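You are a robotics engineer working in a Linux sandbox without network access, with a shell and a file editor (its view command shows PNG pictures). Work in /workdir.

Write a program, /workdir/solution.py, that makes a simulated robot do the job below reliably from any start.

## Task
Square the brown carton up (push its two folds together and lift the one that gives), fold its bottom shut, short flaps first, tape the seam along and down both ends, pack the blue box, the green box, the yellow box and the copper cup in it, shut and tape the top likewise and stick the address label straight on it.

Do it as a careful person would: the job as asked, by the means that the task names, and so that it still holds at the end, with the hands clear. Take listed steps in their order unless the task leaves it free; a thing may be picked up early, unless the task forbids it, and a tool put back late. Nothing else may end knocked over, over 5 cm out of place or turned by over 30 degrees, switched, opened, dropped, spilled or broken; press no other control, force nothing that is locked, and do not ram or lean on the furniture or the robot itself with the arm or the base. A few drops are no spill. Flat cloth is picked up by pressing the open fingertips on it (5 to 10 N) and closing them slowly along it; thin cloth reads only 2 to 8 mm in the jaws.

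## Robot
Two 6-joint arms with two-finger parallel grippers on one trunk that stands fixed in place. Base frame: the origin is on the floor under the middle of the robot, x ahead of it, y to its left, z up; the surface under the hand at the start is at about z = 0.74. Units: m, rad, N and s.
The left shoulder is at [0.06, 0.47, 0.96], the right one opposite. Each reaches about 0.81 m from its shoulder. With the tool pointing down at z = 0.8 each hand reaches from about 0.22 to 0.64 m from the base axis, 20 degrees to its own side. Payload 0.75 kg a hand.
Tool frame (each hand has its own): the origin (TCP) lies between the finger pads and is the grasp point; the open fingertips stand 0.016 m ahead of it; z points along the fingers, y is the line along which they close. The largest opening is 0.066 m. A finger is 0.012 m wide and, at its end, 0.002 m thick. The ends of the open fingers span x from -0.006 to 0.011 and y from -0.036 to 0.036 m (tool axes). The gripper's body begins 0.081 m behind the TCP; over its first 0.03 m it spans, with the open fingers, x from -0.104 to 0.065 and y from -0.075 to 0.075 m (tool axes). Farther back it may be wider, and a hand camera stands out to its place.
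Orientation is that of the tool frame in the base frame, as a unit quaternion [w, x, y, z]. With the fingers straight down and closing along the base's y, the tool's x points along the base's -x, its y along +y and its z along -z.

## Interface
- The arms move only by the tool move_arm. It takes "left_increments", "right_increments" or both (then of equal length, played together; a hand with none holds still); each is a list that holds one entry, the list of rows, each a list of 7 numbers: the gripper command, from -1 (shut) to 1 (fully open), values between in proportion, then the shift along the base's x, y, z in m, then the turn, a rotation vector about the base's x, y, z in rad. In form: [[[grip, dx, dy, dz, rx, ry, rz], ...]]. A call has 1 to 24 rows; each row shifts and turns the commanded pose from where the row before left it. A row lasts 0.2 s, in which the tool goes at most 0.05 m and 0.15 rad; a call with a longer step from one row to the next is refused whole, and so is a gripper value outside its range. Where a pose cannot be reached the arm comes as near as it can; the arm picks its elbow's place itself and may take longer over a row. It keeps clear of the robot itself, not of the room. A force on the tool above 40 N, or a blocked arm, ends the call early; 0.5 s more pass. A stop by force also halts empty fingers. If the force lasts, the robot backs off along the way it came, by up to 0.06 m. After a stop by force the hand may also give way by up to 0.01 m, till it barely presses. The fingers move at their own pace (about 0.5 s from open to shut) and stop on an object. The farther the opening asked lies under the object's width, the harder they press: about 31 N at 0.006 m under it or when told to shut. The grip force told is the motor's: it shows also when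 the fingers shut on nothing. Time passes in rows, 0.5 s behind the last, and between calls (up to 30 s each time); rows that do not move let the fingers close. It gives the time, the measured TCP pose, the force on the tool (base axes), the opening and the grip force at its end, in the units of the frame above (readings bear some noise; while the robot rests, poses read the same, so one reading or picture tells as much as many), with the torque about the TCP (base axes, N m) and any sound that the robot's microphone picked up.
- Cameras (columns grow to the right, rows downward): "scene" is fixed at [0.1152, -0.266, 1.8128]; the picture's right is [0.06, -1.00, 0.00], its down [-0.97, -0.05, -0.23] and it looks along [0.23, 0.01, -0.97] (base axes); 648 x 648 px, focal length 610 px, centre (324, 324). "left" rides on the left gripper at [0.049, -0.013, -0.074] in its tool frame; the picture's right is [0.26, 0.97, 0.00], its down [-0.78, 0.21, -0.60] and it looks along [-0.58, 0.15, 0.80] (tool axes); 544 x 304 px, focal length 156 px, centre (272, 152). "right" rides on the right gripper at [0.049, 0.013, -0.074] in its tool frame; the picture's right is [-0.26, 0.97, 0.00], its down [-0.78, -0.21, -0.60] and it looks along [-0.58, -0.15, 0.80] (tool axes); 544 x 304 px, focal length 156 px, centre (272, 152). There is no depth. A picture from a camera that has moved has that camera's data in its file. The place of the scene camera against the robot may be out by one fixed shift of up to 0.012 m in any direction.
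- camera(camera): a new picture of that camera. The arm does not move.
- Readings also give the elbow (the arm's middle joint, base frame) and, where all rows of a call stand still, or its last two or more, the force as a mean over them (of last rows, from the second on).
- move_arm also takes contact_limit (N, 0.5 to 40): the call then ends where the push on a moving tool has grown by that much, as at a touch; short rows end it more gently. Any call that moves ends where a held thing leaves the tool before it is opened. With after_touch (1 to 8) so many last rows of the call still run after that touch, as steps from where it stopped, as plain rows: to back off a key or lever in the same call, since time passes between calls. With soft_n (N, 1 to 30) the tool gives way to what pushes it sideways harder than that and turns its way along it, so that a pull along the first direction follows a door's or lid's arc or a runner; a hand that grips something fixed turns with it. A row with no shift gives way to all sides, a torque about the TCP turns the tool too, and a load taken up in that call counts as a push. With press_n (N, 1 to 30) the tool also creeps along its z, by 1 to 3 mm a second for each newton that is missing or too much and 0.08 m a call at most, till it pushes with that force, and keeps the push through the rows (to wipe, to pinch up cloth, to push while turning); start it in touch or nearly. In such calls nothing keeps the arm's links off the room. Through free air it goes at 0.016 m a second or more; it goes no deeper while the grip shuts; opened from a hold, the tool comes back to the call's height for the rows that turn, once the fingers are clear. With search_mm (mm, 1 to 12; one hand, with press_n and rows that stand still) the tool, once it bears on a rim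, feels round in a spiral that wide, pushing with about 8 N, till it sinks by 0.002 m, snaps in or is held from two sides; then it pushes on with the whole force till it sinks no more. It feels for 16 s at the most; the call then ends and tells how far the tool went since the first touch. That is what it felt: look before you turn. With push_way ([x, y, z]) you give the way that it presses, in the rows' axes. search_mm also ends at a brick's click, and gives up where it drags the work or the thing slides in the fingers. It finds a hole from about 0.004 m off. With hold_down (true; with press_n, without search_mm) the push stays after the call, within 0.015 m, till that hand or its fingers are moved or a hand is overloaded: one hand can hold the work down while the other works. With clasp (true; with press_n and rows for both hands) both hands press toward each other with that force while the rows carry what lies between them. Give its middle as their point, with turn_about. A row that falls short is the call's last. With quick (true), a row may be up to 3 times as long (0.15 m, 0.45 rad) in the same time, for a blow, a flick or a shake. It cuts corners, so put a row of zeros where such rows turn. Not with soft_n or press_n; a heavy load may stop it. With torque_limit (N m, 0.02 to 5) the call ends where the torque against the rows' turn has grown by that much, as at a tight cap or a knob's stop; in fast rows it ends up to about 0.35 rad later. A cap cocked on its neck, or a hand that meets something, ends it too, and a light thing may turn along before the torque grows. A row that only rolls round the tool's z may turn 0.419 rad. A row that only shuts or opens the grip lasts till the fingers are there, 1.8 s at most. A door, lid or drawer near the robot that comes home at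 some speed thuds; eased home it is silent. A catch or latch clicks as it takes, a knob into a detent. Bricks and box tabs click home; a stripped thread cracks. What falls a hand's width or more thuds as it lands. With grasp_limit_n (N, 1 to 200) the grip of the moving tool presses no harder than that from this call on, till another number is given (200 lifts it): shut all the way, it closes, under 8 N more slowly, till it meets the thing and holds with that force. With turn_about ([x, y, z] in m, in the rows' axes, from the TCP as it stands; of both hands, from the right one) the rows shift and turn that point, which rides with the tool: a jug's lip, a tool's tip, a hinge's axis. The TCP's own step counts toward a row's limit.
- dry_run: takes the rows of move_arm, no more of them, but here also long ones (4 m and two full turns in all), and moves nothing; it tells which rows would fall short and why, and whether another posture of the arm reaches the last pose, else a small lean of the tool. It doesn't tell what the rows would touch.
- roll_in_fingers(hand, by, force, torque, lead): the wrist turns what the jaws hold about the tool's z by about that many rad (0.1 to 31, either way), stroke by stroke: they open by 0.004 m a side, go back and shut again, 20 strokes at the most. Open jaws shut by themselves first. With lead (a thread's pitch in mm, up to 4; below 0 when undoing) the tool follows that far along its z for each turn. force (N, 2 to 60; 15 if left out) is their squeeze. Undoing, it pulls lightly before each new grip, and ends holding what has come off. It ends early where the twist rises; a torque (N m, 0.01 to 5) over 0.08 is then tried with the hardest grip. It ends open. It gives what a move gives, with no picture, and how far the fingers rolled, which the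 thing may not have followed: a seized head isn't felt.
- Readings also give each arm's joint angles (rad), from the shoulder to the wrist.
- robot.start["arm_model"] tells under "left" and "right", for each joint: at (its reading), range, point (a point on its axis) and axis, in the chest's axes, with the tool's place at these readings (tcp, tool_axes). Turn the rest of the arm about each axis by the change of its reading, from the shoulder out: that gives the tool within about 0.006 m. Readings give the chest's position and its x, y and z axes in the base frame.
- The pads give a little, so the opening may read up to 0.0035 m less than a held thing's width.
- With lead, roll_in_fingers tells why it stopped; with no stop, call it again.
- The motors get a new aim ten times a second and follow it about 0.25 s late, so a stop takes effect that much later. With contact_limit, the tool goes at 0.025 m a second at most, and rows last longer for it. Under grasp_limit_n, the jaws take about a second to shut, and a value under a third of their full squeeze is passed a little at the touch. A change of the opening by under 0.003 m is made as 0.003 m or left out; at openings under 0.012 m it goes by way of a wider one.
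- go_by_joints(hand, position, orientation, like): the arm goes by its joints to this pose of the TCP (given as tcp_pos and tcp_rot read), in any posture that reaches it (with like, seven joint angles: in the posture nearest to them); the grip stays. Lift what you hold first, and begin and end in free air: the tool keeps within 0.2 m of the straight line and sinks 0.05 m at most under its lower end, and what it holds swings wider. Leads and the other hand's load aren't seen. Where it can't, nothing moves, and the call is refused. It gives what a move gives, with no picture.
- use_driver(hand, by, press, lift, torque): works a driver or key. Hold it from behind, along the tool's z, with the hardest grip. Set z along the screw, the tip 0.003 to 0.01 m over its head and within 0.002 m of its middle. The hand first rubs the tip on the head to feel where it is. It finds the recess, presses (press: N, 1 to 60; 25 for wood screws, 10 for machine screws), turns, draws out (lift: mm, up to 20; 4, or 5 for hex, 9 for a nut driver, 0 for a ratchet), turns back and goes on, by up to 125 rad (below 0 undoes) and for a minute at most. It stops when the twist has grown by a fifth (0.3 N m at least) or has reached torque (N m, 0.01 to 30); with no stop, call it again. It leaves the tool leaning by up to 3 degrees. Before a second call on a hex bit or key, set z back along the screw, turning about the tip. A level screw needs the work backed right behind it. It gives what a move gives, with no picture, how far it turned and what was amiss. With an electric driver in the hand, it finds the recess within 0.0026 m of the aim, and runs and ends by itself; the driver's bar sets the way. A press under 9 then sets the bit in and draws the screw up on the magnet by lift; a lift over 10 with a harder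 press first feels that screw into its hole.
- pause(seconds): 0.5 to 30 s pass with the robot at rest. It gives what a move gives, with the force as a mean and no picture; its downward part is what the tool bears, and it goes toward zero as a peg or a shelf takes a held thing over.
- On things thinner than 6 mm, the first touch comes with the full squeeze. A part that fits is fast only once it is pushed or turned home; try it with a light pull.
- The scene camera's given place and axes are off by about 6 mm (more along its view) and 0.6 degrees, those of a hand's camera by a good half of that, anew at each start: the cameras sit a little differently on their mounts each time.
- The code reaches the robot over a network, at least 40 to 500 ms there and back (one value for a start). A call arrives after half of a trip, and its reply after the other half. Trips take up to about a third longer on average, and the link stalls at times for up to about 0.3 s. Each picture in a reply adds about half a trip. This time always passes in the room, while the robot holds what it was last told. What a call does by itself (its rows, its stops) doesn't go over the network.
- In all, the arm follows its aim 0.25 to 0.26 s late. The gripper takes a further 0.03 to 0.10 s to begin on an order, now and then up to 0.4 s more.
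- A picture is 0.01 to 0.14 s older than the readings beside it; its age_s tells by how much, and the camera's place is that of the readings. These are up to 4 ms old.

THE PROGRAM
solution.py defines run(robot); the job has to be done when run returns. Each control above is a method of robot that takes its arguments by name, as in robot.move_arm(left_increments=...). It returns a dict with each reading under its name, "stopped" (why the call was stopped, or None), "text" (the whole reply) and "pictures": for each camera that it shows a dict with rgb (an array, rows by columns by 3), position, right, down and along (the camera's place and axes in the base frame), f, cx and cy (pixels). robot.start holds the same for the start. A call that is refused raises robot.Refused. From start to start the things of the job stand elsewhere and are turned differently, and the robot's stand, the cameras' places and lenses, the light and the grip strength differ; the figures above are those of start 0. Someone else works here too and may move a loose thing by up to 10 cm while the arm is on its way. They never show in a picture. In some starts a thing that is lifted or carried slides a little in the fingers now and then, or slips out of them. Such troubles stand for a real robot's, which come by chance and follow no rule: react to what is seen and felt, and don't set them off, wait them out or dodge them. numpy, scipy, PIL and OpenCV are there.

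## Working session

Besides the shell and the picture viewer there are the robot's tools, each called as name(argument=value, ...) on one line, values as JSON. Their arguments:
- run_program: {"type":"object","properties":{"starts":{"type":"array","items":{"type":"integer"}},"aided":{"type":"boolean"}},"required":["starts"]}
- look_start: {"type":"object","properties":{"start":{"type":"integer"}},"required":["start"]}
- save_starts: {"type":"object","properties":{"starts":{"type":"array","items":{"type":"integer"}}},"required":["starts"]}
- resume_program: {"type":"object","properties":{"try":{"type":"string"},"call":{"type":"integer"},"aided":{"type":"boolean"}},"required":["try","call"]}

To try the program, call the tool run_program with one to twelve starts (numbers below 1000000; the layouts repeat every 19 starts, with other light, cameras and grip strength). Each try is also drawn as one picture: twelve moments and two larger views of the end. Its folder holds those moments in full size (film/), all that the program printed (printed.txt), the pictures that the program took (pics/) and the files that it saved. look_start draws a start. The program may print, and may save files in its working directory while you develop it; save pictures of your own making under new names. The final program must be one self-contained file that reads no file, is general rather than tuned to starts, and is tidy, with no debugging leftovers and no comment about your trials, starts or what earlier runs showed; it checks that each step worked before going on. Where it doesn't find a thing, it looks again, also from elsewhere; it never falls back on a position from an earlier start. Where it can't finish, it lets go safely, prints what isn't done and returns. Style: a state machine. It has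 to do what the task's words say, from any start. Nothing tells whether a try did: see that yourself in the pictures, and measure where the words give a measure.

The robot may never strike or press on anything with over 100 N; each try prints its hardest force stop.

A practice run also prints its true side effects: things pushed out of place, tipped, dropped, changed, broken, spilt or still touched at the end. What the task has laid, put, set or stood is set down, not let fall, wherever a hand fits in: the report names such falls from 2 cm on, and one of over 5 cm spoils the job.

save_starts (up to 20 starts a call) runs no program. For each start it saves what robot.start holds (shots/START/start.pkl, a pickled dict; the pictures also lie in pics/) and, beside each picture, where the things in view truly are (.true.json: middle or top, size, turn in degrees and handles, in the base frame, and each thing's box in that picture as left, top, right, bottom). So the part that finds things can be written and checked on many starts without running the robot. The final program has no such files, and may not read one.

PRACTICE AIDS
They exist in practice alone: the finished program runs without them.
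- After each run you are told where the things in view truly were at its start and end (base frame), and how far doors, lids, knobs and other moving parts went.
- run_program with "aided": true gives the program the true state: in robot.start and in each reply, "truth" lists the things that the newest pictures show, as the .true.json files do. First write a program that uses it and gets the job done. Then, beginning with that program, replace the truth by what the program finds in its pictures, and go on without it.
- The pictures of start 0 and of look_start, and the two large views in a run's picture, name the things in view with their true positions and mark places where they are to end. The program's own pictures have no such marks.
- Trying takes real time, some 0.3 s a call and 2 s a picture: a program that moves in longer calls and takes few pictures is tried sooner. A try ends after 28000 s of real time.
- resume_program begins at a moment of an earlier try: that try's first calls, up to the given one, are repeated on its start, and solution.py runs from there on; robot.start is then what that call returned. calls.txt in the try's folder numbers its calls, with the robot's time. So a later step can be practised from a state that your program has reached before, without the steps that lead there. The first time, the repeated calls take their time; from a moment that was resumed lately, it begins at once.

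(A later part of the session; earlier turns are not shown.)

```bash
cd /workdir && cat solution.py | head -80 && wc -l src/*.py && cat src/58_squaring.py
```

```text
import sys; sys.path.insert(0,'/workdir/dev')
from h import *
def run(robot):
    j,s=jload(robot,'145_start80',217); b=j.body; w=j.bench; a=b.right; w.refresh(); C=w.carton
    P=apply(C.T,C.top); log('top',mm(P))
    def at(skew,tilt,dx=0,spin=0,z=0):
        R=leaning(heading(rad(45)),rad(tilt)); T=tips_at(P+Z*(z+0.006*math.sin(rad(tilt))+.033*abs(math.sin(rad(skew)))),R@turn(X*rad(skew)))
        return swung(moved(T,heading(rad(45))*dx),P,Z*rad(spin))
    b.reach(a,a.choose([[at(0,20,z=.05),at(0,20)]],0,w.solids(C),.066),.066,w.solids())
    def c(): t=b.robot.truth['brown carton back wall' if 'brown carton back wall' in b.robot.truth else 'brown carton']; return vec(*t['centre'])
    def yaw(): T=b.robot.truth; return deg(bearing(vec(*T['brown carton back top flap']['centre'])-vec(*T['brown carton back bottom flap']['centre'])))
    def sk(): return '%.1f'%deg(math.asin(a.pose[2,1]))
    for force,tilt,skews,opt in ((9,20,(-8,-4,0,4,8),{}),(20,20,(-8,-4,4,8),{}),(15,20,(-8,8),dict(soft_n=1)),(9,40,(-4,0,4),{})):
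        out=[]
        for k,skew in enumerate(skews):
            d=0.02*(1,-1)[k%2]; b.go({a:at(skew,tilt,z=.02)},fix=1); b.go({a:at(skew,tilt,z=.004)},pace=.01,fix=2); s0=sk()
            b.press(a,-Z,force,wait=10 if opt else 4,**opt); s1=sk(); c0,p0=c(),a.tip
            b.press(a,-Z,force,[moved(a.aim,heading(rad(45))*d*1.4)],wait=0,pace=.008)
            out.append(f"{skew}: {s0}>{s1}>{sk()} hand {1e3*(a.tip-p0)@heading(rad(45)):.0f} c {1e3*(c()-c0)@heading(rad(45)):.0f}"); b.shift({a:Z*.025})
        log(force,tilt,opt,' | '.join(out))
    13 src/00_head.py
   126 src/10_geometry.py
   230 src/20_arm.py
   184 src/30_body.py
   243 src/40_things.py
   210 src/45_seeing.py
   257 src/50_bench.py
   224 src/55_items.py
   173 src/58_squaring.py
   229 src/60_turning.py
    87 src/62_flaps.py
   312 src/65_taping.py
    78 src/70_packing.py
   112 src/80_label.py
   207 src/90_job.py
  2685 total
# ---------------------------------------------------------------- squaring

# Angles of the walls: they gape enough for a finger; the fold has been cracked; the fence must go; they stay square after.
GAPING, CRACKED, FENCE_UNTIL, OVERBENT = 11, 54, 85, 135
LIFT_ANGLES = (2, 6, 10, 14, 18, 24, 32, 42, 54, 66, 76, 85, 95, 105, 115, 125, 135)
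FENCE_GAP, CRACKING_FORCE = 0.005, 13
# While the walls rise the hands take the carton to the right by the shift, so that it has room to lean over to the left.
SHIFT_FROM = 42
Squaring = namedtuple("Squaring", "place frame shift fence lifter")


def table_frame(carton):
    """For the carton on its front wall: the frame on the table under the left fold, with x towards the right fold."""
    return planar(*apply(carton.T, X * -INNER_LENGTH / 2)[:2], bearing(carton.T[:3, 0]))


def angles_between(low, high):
    return [angle for angle in LIFT_ANGLES if low < angle <= high]


def shifted(T, shift, angle):
    return moved(T, shift * np.interp(angle, (SHIFT_FROM, FENCE_UNTIL), (0, 1)))


def lifter_pose(frame, angle, flip, overdrive=0.0, astride=True):
    """The open right hand at the right fold, at an angle (degrees) of the walls. It is either astride the fold,
    with one finger beside the wall and the other just over the top, or has a fingertip in the crease."""
    tilt, below = (22, 0.015) if astride else (15, 0.0005)
    R = leaning(-X, rad(tilt)) @ turn(Z * flip * math.pi / 2)
    fold = vec(INNER_LENGTH + INNER_WIDTH * math.cos(rad(angle)), 0, CARD + INNER_WIDTH * math.sin(rad(angle)))
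    outwards = np.interp(angle, (2, 90), (0, CARD)) - below * math.tan(rad(min(tilt, 90 - angle)))
    tip = fold + vec(outwards - overdrive, 0, -below)
    return frame @ tips_at(tip + R[:, 1] * np.sign(R[2, 1]) * FULL_OPENING / 2, R)


def plan_fence(arm, carton, frame, shift, solids):
    """How the shut left hand stands on the table as a stop for the left fold: first with the edge of its fingertips
    as high as the crease, so that a push opens the fold, then leaning back out of the wall's way. For the shift it
    climbs up the wall, since fingertips that are pushed along the table jam."""
    paths, costs = [], []
    risen = Solids(carton.as_if(angle=rad(FENCE_UNTIL)).boxes())
    for skew, tilt in itertools.product(rad([0, -15, 15, -30, 30, -45, 45]), rad([45, 52, 58])):
        first, last = (frame @ tips_at(X * -FENCE_GAP + Z * 0.01 * math.sin(lean) - R @ X * -0.0055, R)
                       for lean in (tilt if deg(carton.angle) > GAPING else rad(20), tilt) for R in [leaning(heading(skew), lean)])
        if arm.hand_gap(last, risen, 0) > 0.008:
            along = frame[:3, 0]
            aloft = moved(last, Z * 0.012 + along * 0.011)
            paths.append([moved(first, Z * 0.05), first, last, aloft, moved(aloft, shift), moved(aloft, shift - along * 0.04),
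                          moved(last, shift + Z * 0.06 - last[:3, 2] * 0.015 - along * 0.05)])
            costs.append(0.4 * abs(skew) + 0.3 * tilt)
    return arm.choose(paths, np.array(costs), solids, 0)


def plan_lifter(arm, carton, frame, shift, solids):
    start, paths = deg(carton.angle), []
    for flip in (1, -1):
        behind = lifter_pose(frame, start, flip, -0.01, start > GAPING)
        paths.append([moved(behind, Z * 0.06), behind]
                     + [shifted(lifter_pose(frame, angle, flip), shift, angle) for angle in angles_between(max(start, GAPING), OVERBENT)])
    return arm.choose(paths, 0, solids, FULL_OPENING)


def plan_squaring(body, carton, solids, least):
    """How the hands raise the walls, with no fence if these stand high enough; None if no plan scores the least."""
    needs_fence = carton.angle < rad(62)
    shifts = [flat(carton.T[:3, 0]) * far for far in ((0, 0.02, 0.04, 0.06, 0.08) if carton.angle < rad(SHIFT_FROM) else [0])]
    gaps = [min(solids.gap(carton.as_if(moved(carton.T, shift), rad(OVERBENT)).boxes()), 0.017) for shift in shifts]
    shift = shifts[np.argmax(np.round(gaps, 3))]
    rising = [box for angle in (14, 24, 42) if rad(angle) > carton.angle for box in carton.as_if(angle=rad(angle)).boxes()]
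    if max(gaps) < 0.011 + 0.02 * min(least, 0) or rising and solids.gap(rising) < 0.006:
        return None
    for aside in (0, -0.035):
        frame = table_frame(carton) @ pose(Y * aside)
        lifter = plan_lifter(body.right, carton, frame, shift, solids)
        fence = plan_fence(body.left, carton, frame, shift, solids) if lifter and needs_fence else None
        if lifter and lifter.score > least + 0.25 and (not needs_fence or fence and fence.score > least - 3 * abs(aside)):
            return Squaring(carton.T, frame, shift, fence, lifter)
    return None


def squaring_place(bench, solids):
    """The plan for the nearest pose of the carton in which it can be squared with ease, or else at all; or None."""
    body, carton = bench.body, bench.carton
    places = [resting(x, y, yaw, ON_FRONT) for x, y, yaw in itertools.product(
        np.arange(max(0.325, bench.near_edge + 0.09), 0.5, 0.015), np.arange(-0.26, 0.02, 0.01), rad(np.arange(-110, -69, 5)))]
    here = corners(carton.boxes())
    places.sort(key=lambda T: np.abs(apply(T @ np.linalg.inv(carton.T), here) - here).mean())
    places = [T for T in places if solids.gap(carton.as_if(T).boxes()) > 0.004]
    for least, margin, step in (0.2, 0.012, 3), (0.1, 0.005, 1), (-0.1, 0.005, 1):
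        def plan_at(T):
            return plan_squaring(body, carton.as_if(T, FLAT), solids, least)

        plan = plan_squaring(body, carton, solids, least - 0.1) or next((
            plan_at(T) for T in places[::step] if all(plan_at(moved(T, Y * off)) for off in (0, margin, -margin))
            and clear_path(carton, slide_path(carton, T), solids) > margin / 3), None)
        if plan:
            return plan
    return None


def squaring_room(bench, plan):
    """The boxes that the carton, on its way and when it rises, and the left arm take up."""
    carton = bench.carton
    return ([box for T in slide_path(carton, plan.place) for box in carton.as_if(T).boxes()]
            + carton.as_if(moved(plan.place, plan.shift), rad(OVERBENT)).boxes()
            + [box for q in (plan.fence.joints[1:5] if plan.fence else []) for box in bench.body.left.boxes(q)])


def crack_open(bench, frame, flip, fence):
    """Push the folds together with a fingertip in the crease, lift it and let it sink back; the tube then gapes.
    Any higher, the crease would close on the fingertip."""
    body, arm, start, along = bench.body, bench.body.right, deg(bench.carton.angle), frame[:3, 0]
    for overdrive in (-0.013, -0.006, 0.002):
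        body.go({arm: lifter_pose(frame, start, flip, overdrive, False)}, pace=0.003, fix=2, within=0.0007, loose=along)
    body.press(arm, -along, CRACKING_FORCE, wait=6)
    for angle in np.repeat(angles_between(start, 14), 2):
        body.press(arm, -along, CRACKING_FORCE, [lifter_pose(frame, angle, flip, 0, False)], wait=0)
    given_way = (lifter_pose(frame, 14, flip, 0, False) - arm.aim)[:3, 3] @ along
    for angle in angles_between(14, CRACKED):
        overdrive = given_way - np.interp(angle, (14, 24, 42), (0, 0.005, 0.018))
        body.go({arm: lifter_pose(frame, angle, flip, overdrive, False)}, pace=0.008, fix=1, within=0.002, loose=along)
    body.go({body.left: moved(fence.poses[2], Z * -0.005)}, spin=0.06)
    for angle, overdrive in (42, 0), (30, -0.003), (20, -0.008), (18, -0.025):
        body.go({arm: lifter_pose(frame, angle, flip, overdrive, False)}, pace=0.01, fix=1, within=0.003)
    bench.carton.angle = rad(16)
    bench.glance()
    if deg(bench.carton.angle) < GAPING:
        raise Setback("the folds do not give")


def raise_walls(bench, plan):
    """Push the folds together, lift the right one and bend the walls past square for a while."""
    body, carton = bench.body, bench.carton
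    left, right = body.arms
    _, frame, shift, fence, lifter = plan
    along, flip = frame[:3, 0], (1, -1)[lifter.index]
    if fence:
        body.reach(left, fence, 0, bench.solids())
        body.go({left: moved(fence.poses[1], Z * 0.004)}, pace=0.01, fix=2)
        body.go({left: moved(fence.poses[1], Z * -0.003)}, pace=0.003, fix=1, loose=Z)
    body.reach(right, lifter, FULL_OPENING, bench.solids())
    bench.confirm(carton)
    body.go({right: moved(lifter.poses[1], Z * 0.004)}, pace=0.01, fix=2)
    if fence:
        frame, carton.T = moved(frame, -along * FENCE_GAP), moved(carton.T, -along * FENCE_GAP)
    if deg(carton.angle) <= GAPING:
        crack_open(bench, frame, flip, fence)
    start = deg(carton.angle)
    body.go({right: lifter_pose(frame, start, flip, -0.012)}, pace=0.01, fix=2, within=0.002)
    for angle in [start] + angles_between(start, FENCE_UNTIL):
        # The hand sinks till its upper finger is on the top, which keeps the carton from tipping over the fence.
        overdrive, sunk = (np.interp(angle, (24, 50), span) for span in ((0.01, 0.004), (0, 0.009)))
        lifted = shifted(lifter_pose(frame, angle, flip, overdrive) @ pose(Z * sunk), shift, angle)
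        if angle > SHIFT_FROM and shift.any():
            body.go({left: fence.poses[3]}, pace=0.005, fix=4, within=0.004, loose=along)
            for A, B in zip(between(right.aim, lifted, 3), between(*fence.poses[3:5], 3)):
                body.go({right: A, left: B}, pace=0.008, fix=1, within=0.003, loose=along)
            body.go({left: left.aim}, fix=1, within=0.002)
        body.go({right: lifted}, pace=0.008, fix=1, within=0.002, loose=along)
    frame, carton.T, carton.angle = moved(frame, shift), moved(carton.T, shift), max(carton.angle, rad(FENCE_UNTIL))
    body.press(right, -Z, 14, wait=10, hold_down=True)
    if fence:
        body.go({left: list(fence.poses[5:])}, pace=0.01)
        bench.park(left)
    body.press(right, -Z, 12, wait=4, hold_down=True)
    if right.tip[2] < apply(lifter_pose(frame, deg(carton.angle), flip), FINGERTIP)[2] - 0.019:
        raise Setback("the carton has slipped from under the hand")
    arc = angles_between(deg(carton.angle), OVERBENT)
    body.press(right, -Z, 10, [lifter_pose(frame, angle, flip, 0.004) for angle in arc], wait=1, pace=0.004, hold_down=True)
    body.call("pause", seconds=20)
    for angle in arc[-2::-1] + [FENCE_UNTIL]:
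        body.go({right: lifter_pose(frame, angle, flip, -0.004)}, pace=0.012, fix=1, within=0.003)
    body.go({right: [moved(right.aim, along * 0.02 + Z * height) for height in (0.006, 0.065)]}, fix=1, within=0.005)
```

```bash
cd /workdir && cat src/55_items.py
```

```text
# ---------------------------------------------------------------- picking and placing

# Items that are in the way go to the left; from one arm to the other they go by way of the middle.
STORE, HANDOVER = vec(0.34, 0.27, 0), vec(0.36, 0.04, 0)
ITEM_SPACING = 0.036
WORK_AREA = (planar(0.45, -0.25, 0), vec(0.3, 0.25, 0.05))


def azimuths(item):
    return rad(np.arange(0, 360, 20)) if item.round else (0, math.pi)


def any_grips(item):
    """Tool poses in the item's frame that take it by its middle, and their costs."""
    grips, costs = [], []
    askew = rad([(0, 0)] if item.round else [(0, 0), (10, 0), (-10, 0), (0, 15), (0, -15), (0, 25), (0, -25)])
    for azimuth, tilt, (roll, skew), flip in itertools.product(azimuths(item), rad([0, 15, 30, 45, 55]), askew, (0, math.pi)):
        if 2 * item.half[1] / math.cos(skew) + 0.012 * abs(skew) > FULL_OPENING - 0.01:
            continue
        way = heading(azimuth)
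        height = max(item.half[2] - 0.02, 0.008 + 0.007 * math.sin(tilt) + 0.03 * abs(roll) - item.half[2])
        grip = tips_at(way * 0.008 * math.sin(tilt) + Z * height, turn(way * roll) @ leaning(way, tilt) @ turn(Z * flip))
        grips.append(planar(0, 0, skew, 0) @ grip)
        costs.append(0.3 * tilt + 2 * abs(roll) + 1.2 * abs(skew))
    return np.array(grips), np.array(costs)


def as_held(item, grip):
    """A box that is taken askew turns square between the closing fingers."""
    return grip if item.round else planar(0, 0, -wrap(bearing(grip[:3, 1]) - SQUARE, math.pi), 0) @ grip


def open_for(item):
    return min(2 * item.half[1] + 0.024, FULL_OPENING)


def descents(down):
    """For each tool pose, the path that comes down to it."""
    above = down.copy()
    above[:, :3, 3] += Z * 0.05 - down[:, :3, 2] * 0.02
    return np.stack([above, down], 1)


def load_balls(item, grip):
    """The item as balls in the frame of the tool that holds it."""
    radius = np.linalg.norm(item.half[1:])
    centres = np.linspace(-1, 1, 3)[:, None] * X * max(item.half[0] - radius / 2, 0)
    return np.column_stack([apply(np.linalg.inv(grip), centres), np.full(3, radius)])


def check_hold(arm, item):
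    if abs(arm.width - 2 * item.half[1]) > 0.008:
        raise Setback(f"the {item.name} is not between the fingers")


def take(bench, arm, item, grip, way):
    """Go over the item, look at it once more, grip it and lift it."""
    body, solids = bench.body, bench.solids(item)
    bench.park(body.other(arm))
    choice = arm.choose(descents(item.T @ grip[None]), 0, solids, open_for(item), (way,))
    if choice is None:
        raise Setback(f"the {item.name} is out of reach")
    body.reach(arm, choice, open_for(item), solids + item.boxes())
    bench.look_closely(arm, item)
    down = item.T @ grip
    body.go({arm: moved(down, Z * 0.026 - down[:3, 2] * 0.005)}, fix=2, within=0.0015)
    body.go({arm: down}, pace=0.01, fix=2, within=0.0015)
    body.grip(arm, 0)
    check_hold(arm, item)
    arm.held = item, as_held(item, grip)
    arm.load = load_balls(*arm.held)
    body.go({arm: moved(down, Z * 0.06)}, pace=0.015, fix=1, within=0.005)
    check_hold(arm, item)


def set_down(body, arm, item, down):
    """Lower the held item to the tool pose down and open the fingers."""
    check_hold(arm, item)
    body.move({arm: moved(down, Z * 0.006)}, pace=0.01, fix=2, within=0.0015)
    body.move({arm: down}, pace=0.003, fix=1, within=0.0015)
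    arm.load, arm.held = NO_LOAD, None
    body.grip(arm, min(2 * item.half[1] + 0.012, FULL_OPENING))


def free_places(bench, item, near, zone=()):
    """Poses for the item with room all round it, the nearest to a point first."""
    solids = bench.solids(item) + zone
    spots = bench.spots[solids.distance(bench.spots + Z * 0.01) > item.half[1] + ITEM_SPACING]
    for x, y, _ in sorted(spots, key=lambda spot: np.linalg.norm(flat(spot - near))):
        for yaw in rad([0, 60, 120, 30, 90, 150] if not item.round else [0, 90]):
            T = item.at(x, y, yaw)
            if solids.gap([(T, item.half)]) > ITEM_SPACING:
                yield T
                yield T @ pose(R=turn(Z * math.pi))


def plan_transfer(bench, item, goals):
    """The arm, the grip and the way down with which the item gets to the first of the goals that it can."""
    solids, (grips, costs) = bench.solids(item), any_grips(item)
    worth = {(arm, way): arm.rate(descents(item.T @ grips), solids, open_for(item), (way,))[0] - costs
             for way in (False, True) for arm in bench.body.arms}
    held = np.array([as_held(item, grip) for grip in grips])
    for goal in itertools.islice(goals, 400 * any(np.isfinite(scores).any() for scores in worth.values())):
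        for (arm, way), scores in worth.items():
            able = np.flatnonzero(np.isfinite(scores) & (scores > scores.max() - 0.3))
            choice = len(able) and arm.choose(descents(goal @ held[able]), scores.max() - scores[able], solids, open_for(item), (way,))
            if choice and choice.score > 0.5:
                return arm, grips[able[choice.index]], choice
    return None


def deliver(bench, arm, choice):
    body, (item, grip) = bench.body, arm.held
    body.travel(arm, choice.joints[0], bench.solids(item), gently=True)
    item.T = choice.poses[1] @ np.linalg.inv(grip)
    set_down(body, arm, item, choice.poses[1])
    body.go({arm: choice.poses[0]}, fix=1, within=0.005)


def let_go(bench, arm, keep=False):
    """Get the hand clear. An item that it holds is set down at a free place; with keep, the fingers stay shut."""
    body = bench.body
    body.rebase(arm)
    if arm.held and abs(arm.width - 2 * arm.held[0].half[1]) > 0.008:
        arm.held = None
    if not keep and not arm.held:
        arm.load = NO_LOAD
        body.grip(arm, min(arm.width + 0.012, FULL_OPENING))
    if not arm.parked:
        body.back_off(arm)
    if arm.held:
        item, grip = arm.held
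        choice = next(filter(None, (arm.choose(descents(T @ grip[None]), 0, bench.solids(item), open_for(item), (arm.flipped,))
                                    for T in free_places(bench, item, item.T[:3, 3]))), None)
        if choice is None:
            raise Setback(f"there is no place for the {item.name}")
        deliver(bench, arm, choice)


def transfer(bench, item, goals):
    """Carry the item to one of the goals, or else nearer to where both arms can get at it; False if it cannot be moved."""
    def from_handover(T):
        return np.linalg.norm(flat(T[:3, 3] - HANDOVER))

    nearer = (T for T in free_places(bench, item, HANDOVER) if from_handover(T) < from_handover(item.T) - 0.03)
    plan = plan_transfer(bench, item, goals) or plan_transfer(bench, item, nearer)
    if plan:
        arm, grip, choice = plan
        take(bench, arm, item, grip, choice.joints[0, 4] < 0)
        deliver(bench, arm, choice)
    return bool(plan)


def store_one(bench, items, zone):
    """Move one of the items to the side, out of the zone; False if none of them can be moved."""
    return any(transfer(bench, item, free_places(bench, item, STORE, zone)) for item in sorted(items, key=lambda item: -item.T[1, 3]))


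def slide_path(thing, goal):
    return [thing.T, *between(thing.T, goal, steps(thing.T, goal, 0.03, 0.15))]


def slide(bench, arm, thing, goal, opening=FULL_OPENING):
    """Press the open fingertips on the thing's upper side and draw it to the goal; False if the arm cannot."""
    body, paths, costs = bench.body, [], []
    for azimuth, tilt in itertools.product(rad(np.arange(0, 360, 15)), rad([0, 20, 40, 55])):
        R = leaning(heading(azimuth), tilt)
        grip = np.linalg.inv(thing.T) @ tips_at(apply(thing.T, thing.top) + Z * 0.006 * math.sin(tilt), R)
        if thing is bench.carton or abs(grip[1, 1]) * opening / 2 < thing.half[1] - 0.007:
            path = [T @ grip for T in slide_path(thing, goal)]
            paths.append([moved(path[0], Z * 0.05), *path, moved(path[-1], Z * 0.05)])
            costs.append(0.3 * tilt)
    choice = arm.choose(paths, np.array(costs), bench.solids(thing), opening) if paths else None
    if choice is None:
        return False
    bench.park(body.other(arm))
    body.reach(arm, choice, opening, bench.solids())
    bench.confirm(thing)
    body.go({arm: moved(choice.poses[1], Z * 0.003)}, pace=0.01, fix=2, within=0.0015)
    body.press(arm, -Z, 9, choice.poses[2:-1], pace=0.008)
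    for _ in range(2):
        body.press(arm, -Z, 9, [choice.poses[-2]], wait=1, pace=0.008)
    thing.T = goal
    body.go({arm: moved(arm.aim, Z * (choice.poses[-1] - arm.aim)[2, 3])}, fix=1, within=0.005)
    return True


def within_reach(bench, item):
    """Whether a hand could take the item, were the other loose things out of its way."""
    solids, (grips, costs) = bench.solids(bench.carton, *bench.items), any_grips(item)
    return item.round or any(arm.choose(descents(item.T @ grips), costs, solids, open_for(item)) for arm in bench.body.arms)


def draw_nearer(bench, item):
    """Slide a box that cannot be gripped to where it can; False if there is no such way."""
    solids, (grips, costs) = bench.solids(item), any_grips(item)
    for far, way, spin in itertools.product((0.03, 0.06, 0.09), rad([180, 210, 150, 240, 120]), rad([0, -30, 30, -60, 60])):
        goal = moved(item.T @ pose(R=turn(Z * spin)), heading(way) * far)
        if solids.gap([(T, item.half) for T in slide_path(item, goal)[1:]]) > 0.006:
            for arm in bench.body.arms:
                choice = arm.choose(descents(goal @ grips), costs, solids, open_for(item))
                if choice and choice.score > 0.6 and slide(bench, arm, item, goal, 0.045):
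                    return True
    return False


def make_room(bench, item, zone):
    """For an item that no hand can get at: move a neighbour away, or else the item itself."""
    around = [(item.T, item.half + 0.03)]
    neighbours = [other for other in bench.items if other is not item and Solids(around).gap(other.boxes()) < 0.03]
    if not store_one(bench, neighbours, zone + around) and (item.round or not draw_nearer(bench, item)):
        raise Setback(f"there is no way to move the {item.name}")


def items_in(bench, zone):
    return [item for item in bench.items if Solids(zone).gap(item.boxes()) < 0.014]


def clear_one(bench, zone):
    """Take a step towards having no item in the zone; False if there is none."""
    inside = items_in(bench, zone)
    if inside and not store_one(bench, inside, zone):
        make_room(bench, inside[0], zone)
    return bool(inside)
```

```bash
cd /workdir && cat src/10_geometry.py src/30_body.py
```

```text
# ---------------------------------------------------------------- geometry

X, Y, Z = np.eye(3)
TABLE = 0.74
rad, deg = np.radians, np.degrees


def vec(*values):
    return np.array(values, float)


def unit(v):
    return v / np.linalg.norm(v, axis=-1, keepdims=True)


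def flat(v):
    return v * vec(1, 1, 0)


def heading(angle):
    return vec(math.cos(angle), math.sin(angle), 0)


def bearing(v):
    return math.atan2(v[1], v[0])


def wrap(angle, period=2 * math.pi):
    return (angle + period / 2) % period - period / 2


def turn(rotvec):
    return Rotation.from_rotvec(rotvec).as_matrix()


def turn_of(R):
    return Rotation.from_matrix(R).as_rotvec()


def pose(p=(0, 0, 0), R=np.eye(3)):
    T = np.eye(4)
    T[:3, :3], T[:3, 3] = R, p
    return T


def planar(x, y, yaw, z=TABLE):
    return pose((x, y, z), turn(Z * yaw))


def moved(T, shift):
    return pose(T[:3, 3] + shift, T[:3, :3])


def swung(T, point, rotvec):
    """The pose T turned about a point."""
    R = turn(rotvec)
    return pose(point + R @ (T[:3, 3] - point), R @ T[:3, :3])


def apply(T, points):
    return np.asarray(points) @ T[:3, :3].T + T[:3, 3]


def axes(z, x=None, y=None):
    """Orientation with this z axis and its x (or y) axis as near as can be to the given one."""
    z = unit(z)
    x = unit(np.cross(y, z) if x is None else x - z * (x @ z))
    return np.column_stack([x, np.cross(z, x), z])


def leaning(direction, tilt):
    """Tool that points down and, by tilt, along a level direction, its fingers closing level."""
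    s, c = math.sin(tilt), math.cos(tilt)
    return axes(direction * s - Z * c, x=-direction * c - Z * s)


def tips_at(point, R):
    """Tool pose that has the middle between its fingertips at the point."""
    return pose(point - R @ FINGERTIP, R)


def between(A, B, count):
    """count poses in even steps from A (left out) to B."""
    part = np.arange(1, count + 1)[:, None] / count
    out = np.tile(np.eye(4), (count, 1, 1))
    out[:, :3, :3] = turn(part * turn_of(B[:3, :3] @ A[:3, :3].T)) @ A[:3, :3]
    out[:, :3, 3] = A[:3, 3] + part * (B[:3, 3] - A[:3, 3])
    return out


def steps(A, B, pace, spin):
    """How many steps of at most pace (m) and spin (rad) lead from A to B."""
    shift = np.linalg.norm(B[:3, 3] - A[:3, 3])
    angle = math.acos(np.clip((np.sum(A[:3, :3] * B[:3, :3]) - 1) / 2, -1, 1))
    return max(1, math.ceil(max(shift / pace, angle / spin) - 1e-6))


def densify(path, pace=0.025, spin=0.15):
    return np.concatenate([[path[0]]] + [between(A, B, steps(A, B, pace, spin)) for A, B in zip(path, path[1:])])


class Solids:
    """Boxes, each a (pose, half sizes), that distances are measured to."""

    def __init__(self, boxes):
        self.boxes = list(boxes)

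    def __add__(self, boxes):
        return Solids(self.boxes + list(boxes))

    def distance(self, points):
        nearest = np.full(points.shape[:-1], 1.0)
        for T, half in self.boxes:
            out = np.abs((points - T[:3, 3]) @ T[:3, :3]) - half
            gap = np.sqrt((np.maximum(out, 0) ** 2).sum(-1)) + np.minimum(out.max(-1), 0)
            nearest = np.minimum(nearest, gap)
        return nearest

    def gap(self, boxes):
        """Least distance to other boxes, judged by points all through them."""
        points = [apply(T, list(itertools.product(*(np.linspace(-h, h, 2 + int(h / 0.012)) for h in half)))) for T, half in boxes]
        return self.distance(np.concatenate(points)).min()


def placed(T, boxes):
    return [(T @ B, half) for B, half in boxes]
# ---------------------------------------------------------------- motion

# An arm that pushes harder than this is not corrected any further that way.
HARD_PUSH = 24


class Setback(Exception):
    """A step did not go as planned; the state machine looks again and retries."""


class Body:
    """Moves the two arms and corrects for their sag by the readings."""

    def __init__(self, robot):
        self.robot = robot
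        self.left, self.right = Arm("left"), Arm("right")
        self.arms = (self.left, self.right)
        self.heard = []
        self.note(robot.start)
        self.rebase(*self.arms)

    def note(self, reply):
        for arm in self.arms:
            if arm.side + "_tcp_pos" not in reply:
                continue
            w, x, y, z = reply[arm.side + "_tcp_rot"]
            arm.read_pose = pose(reply[arm.side + "_tcp_pos"], Rotation.from_quat([x, y, z, w]).as_matrix())
            arm.read_joints = np.delete(np.array(reply[arm.side + "_joint angles"], float), 2)
            arm.width = reply[arm.side + "_grip_width"]
            arm.force = np.array(reply[arm.side + "_wrist_force"])
            arm.moment = np.array(reply[arm.side + "_moment"])
        for line in reply.get("text", "").splitlines():
            if line.startswith("heard"):
                self.heard += re.findall(r"\w+", line)[1:]

    def call(self, control, **arguments):
        try:
            reply = getattr(self.robot, control)(**arguments)
        except self.robot.Refused as refusal:
            raise Setback(f"the robot refused: {refusal}") from refusal
        self.note(reply)
        return reply

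    def other(self, arm):
        return self.right if arm is self.left else self.left

    @staticmethod
    def rebase(*arms):
        """Take the measured pose as the one that was asked for."""
        for arm in arms:
            arm.told, arm.aim, arm.lead = arm.read_pose, arm.pose, np.zeros(6)

    @staticmethod
    def row(arm, shift=np.zeros(3), spin=np.zeros(3)):
        return [float(value) for value in (2 * arm.opening / FULL_OPENING - 1, *shift, *spin)]

    def play(self, tracks, **options):
        """Lead the arms through equally many poses each. False if the robot ended it early."""
        rows = {}
        for arm, poses in tracks.items():
            told = arm.as_read(poses)
            told[:, :3, 3] += arm.lead[:3]
            told[:, :3, :3] = turn(arm.lead[3:]) @ told[:, :3, :3]
            before = np.concatenate([[arm.told], told[:-1]])
            rows[arm] = np.hstack([told[:, :3, 3] - before[:, :3, 3],
                                   turn_of(told[:, :3, :3] @ np.swapaxes(before[:, :3, :3], 1, 2))])
            arm.told, arm.aim = told[-1], poses[-1]
        parts = np.ceil(np.max([np.maximum(np.linalg.norm(r[:, :3], axis=1) / 0.048, np.linalg.norm(r[:, 3:], axis=1) / 0.145)
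                                for r in rows.values()], 0) + 1e-9).astype(int)
        rows = {arm: np.repeat(r / parts[:, None], parts, 0) for arm, r in rows.items()}
        for first in range(0, parts.sum(), 24):
            reply = self.call("move_arm", **options, **{
                arm.side + "_increments": [[self.row(arm, r[:3], r[3:]) for r in all_rows[first:first + 24]]]
                for arm, all_rows in rows.items()})
            if reply["stopped"] or "out of reach" in reply["text"]:
                self.rebase(*tracks)
                return False
        return True

    def move(self, goals, pace=0.02, spin=0.1, fix=0, within=0.001, loose=None, **options):
        """Move arms together through their waypoints, then correct them up to fix times, but not along loose."""
        paths = {arm: [arm.aim] + (list(goal) if isinstance(goal, list) else [goal]) for arm, goal in goals.items()}
        legs = range(len(next(iter(paths.values()))) - 1)
        counts = [max(steps(path[i], path[i + 1], pace, spin) for path in paths.values()) for i in legs]
        tracks = {arm: np.concatenate([between(path[i], path[i + 1], counts[i]) for i in legs])
                  for arm, path in paths.items()}
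        if not self.play(tracks, **options):
            return False
        for _ in range(fix):
            off = []
            for arm in goals:
                shift, angle = arm.aim[:3, 3] - arm.pose[:3, 3], turn_of(arm.aim[:3, :3] @ arm.pose[:3, :3].T)
                if loose is not None:
                    shift -= loose * (shift @ loose)
                if np.linalg.norm(arm.force) > HARD_PUSH:
                    shift -= unit(arm.force) * min(shift @ unit(arm.force), 0)
                if np.linalg.norm(shift) > within or np.linalg.norm(angle) > 0.02:
                    arm.lead = arm.lead + np.r_[shift, angle * (np.linalg.norm(angle) > 0.012)]
                    arm.lead[:3] *= min(1, 0.045 / np.linalg.norm(arm.lead[:3]).clip(1e-9))
                    off.append(arm)
            if off and not self.play({arm: arm.aim[None] for arm in off}):
                return False
        return True

    def go(self, goals, **options):
        """A move that has to run to its end."""
        if not self.move(goals, **options):
            raise Setback("a move was stopped")

    def shift(self, shifts, **options):
        return self.move({arm: moved(arm.aim, shift) for arm, shift in shifts.items()}, **options)

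    def grip(self, arm, opening, **options):
        arm.opening = opening
        self.play({arm: np.tile(arm.aim, (3, 1, 1))}, **options)

    def press(self, arm, way, force, goals=(), wait=4, pace=0.003, **options):
        """Push along way with a steady force, for wait rows at rest and then on, across way, through the goals."""
        goals = [moved(goal, way * ((arm.aim - goal)[:3, 3] @ way)) for goal in goals]
        poses = np.concatenate([np.tile(arm.aim, (wait, 1, 1)), densify([arm.aim, *goals], pace, 0.04)[1:]])
        done = self.play({arm: poses}, press_n=force, push_way=[float(value) for value in way], **options)
        self.rebase(arm)
        return done

    def clasp(self, goals, force, within):
        """Lead what both hands hold between them. The robot keeps up the squeeze; each call makes good what the last has missed."""
        axis = unit((goals[self.left] - goals[self.right])[:3, 3])
        for attempt in range(7):
            self.rebase(*self.arms)
            nearer = sum(arm.sign * (arm.aim - goal)[:3, 3] @ axis for arm, goal in goals.items()) / 2
            if nearer > 0.009:
                raise Setback("there is nothing between the hands")
            aims = {arm: moved(goal, arm.sign * nearer * axis) for arm, goal in goals.items()}
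            miss = max(np.linalg.norm((aims[arm] - arm.aim)[:3, 3]) for arm in goals)
            if attempt and (miss < within or max(np.linalg.norm(np.cross(arm.force, axis)) for arm in goals) > HARD_PUSH):
                break
            self.go(aims, pace=0.003, spin=0.025, press_n=force, clasp=True)
        if miss > 0.012:
            raise Setback("the hands are held back")

    def back_off(self, arm):
        """Draw the hand up and out of whatever it has met."""
        self.rebase(arm)
        self.shift({arm: Z * 0.02 - arm.aim[:3, 2] * 0.005}, pace=0.01)
        self.shift({arm: Z * 0.06 - flat(arm.aim[:3, 2]) * 0.02}, fix=1, within=0.005)

    def reach(self, arm, choice, opening, solids):
        """Go through free air to the first pose of a chosen path."""
        self.grip(arm, opening)
        self.travel(arm, choice.joints[0], solids)
        self.go({arm: choice.poses[0]}, fix=1, within=0.003)

    def travel(self, arm, goal, solids, gently=False):
        """Go through free air to the joint angles goal. Gently, the wrist has to stay bent the same way."""
        route = arm.route(goal, solids + self.other(arm).boxes())
        if route is None:
            raise Setback(f"no free way for the {arm.side} arm")
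        for a, b in zip([arm.joints] + route, route):
            if not gently:
                tool = arm.forward(np.linspace(a, b, 9))[:, :3, 3]
                bow = np.linalg.norm(tool - np.linspace(tool[0], tool[-1], 9), axis=1).max()
                went = [self.go_by_joints(arm, q) for q in np.linspace(a, b, 2 + int(math.sqrt(bow / 0.02)))[1:]]
                if went[-1]:
                    continue
                a = arm.joints
            if a[4] * b[4] < 0:
                raise Setback(f"the {arm.side} arm cannot bend its wrist over")
            self.go({arm: list(arm.forward(np.linspace(a, b, 2 + int(np.abs(b - a).max() / 0.07))[1:]))}, pace=0.03)

    def go_by_joints(self, arm, q):
        """False if the robot refuses."""
        read = q - arm.offsets
        T = arm.reading(read)
        try:
            reply = self.call("go_by_joints", hand=arm.side, position=T[:3, 3].tolist(),
                              orientation=np.roll(Rotation.from_matrix(T[:3, :3]).as_quat(), 1).tolist(),
                              like=np.insert(read, 2, 0).tolist())
        except Setback:
            return False
        arm.told, arm.aim, arm.lead = T, arm.forward(q), np.zeros(6)
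        if reply["stopped"]:
            self.rebase(arm)
            raise Setback(f"the {arm.side} arm was stopped on its way")
        return True
```

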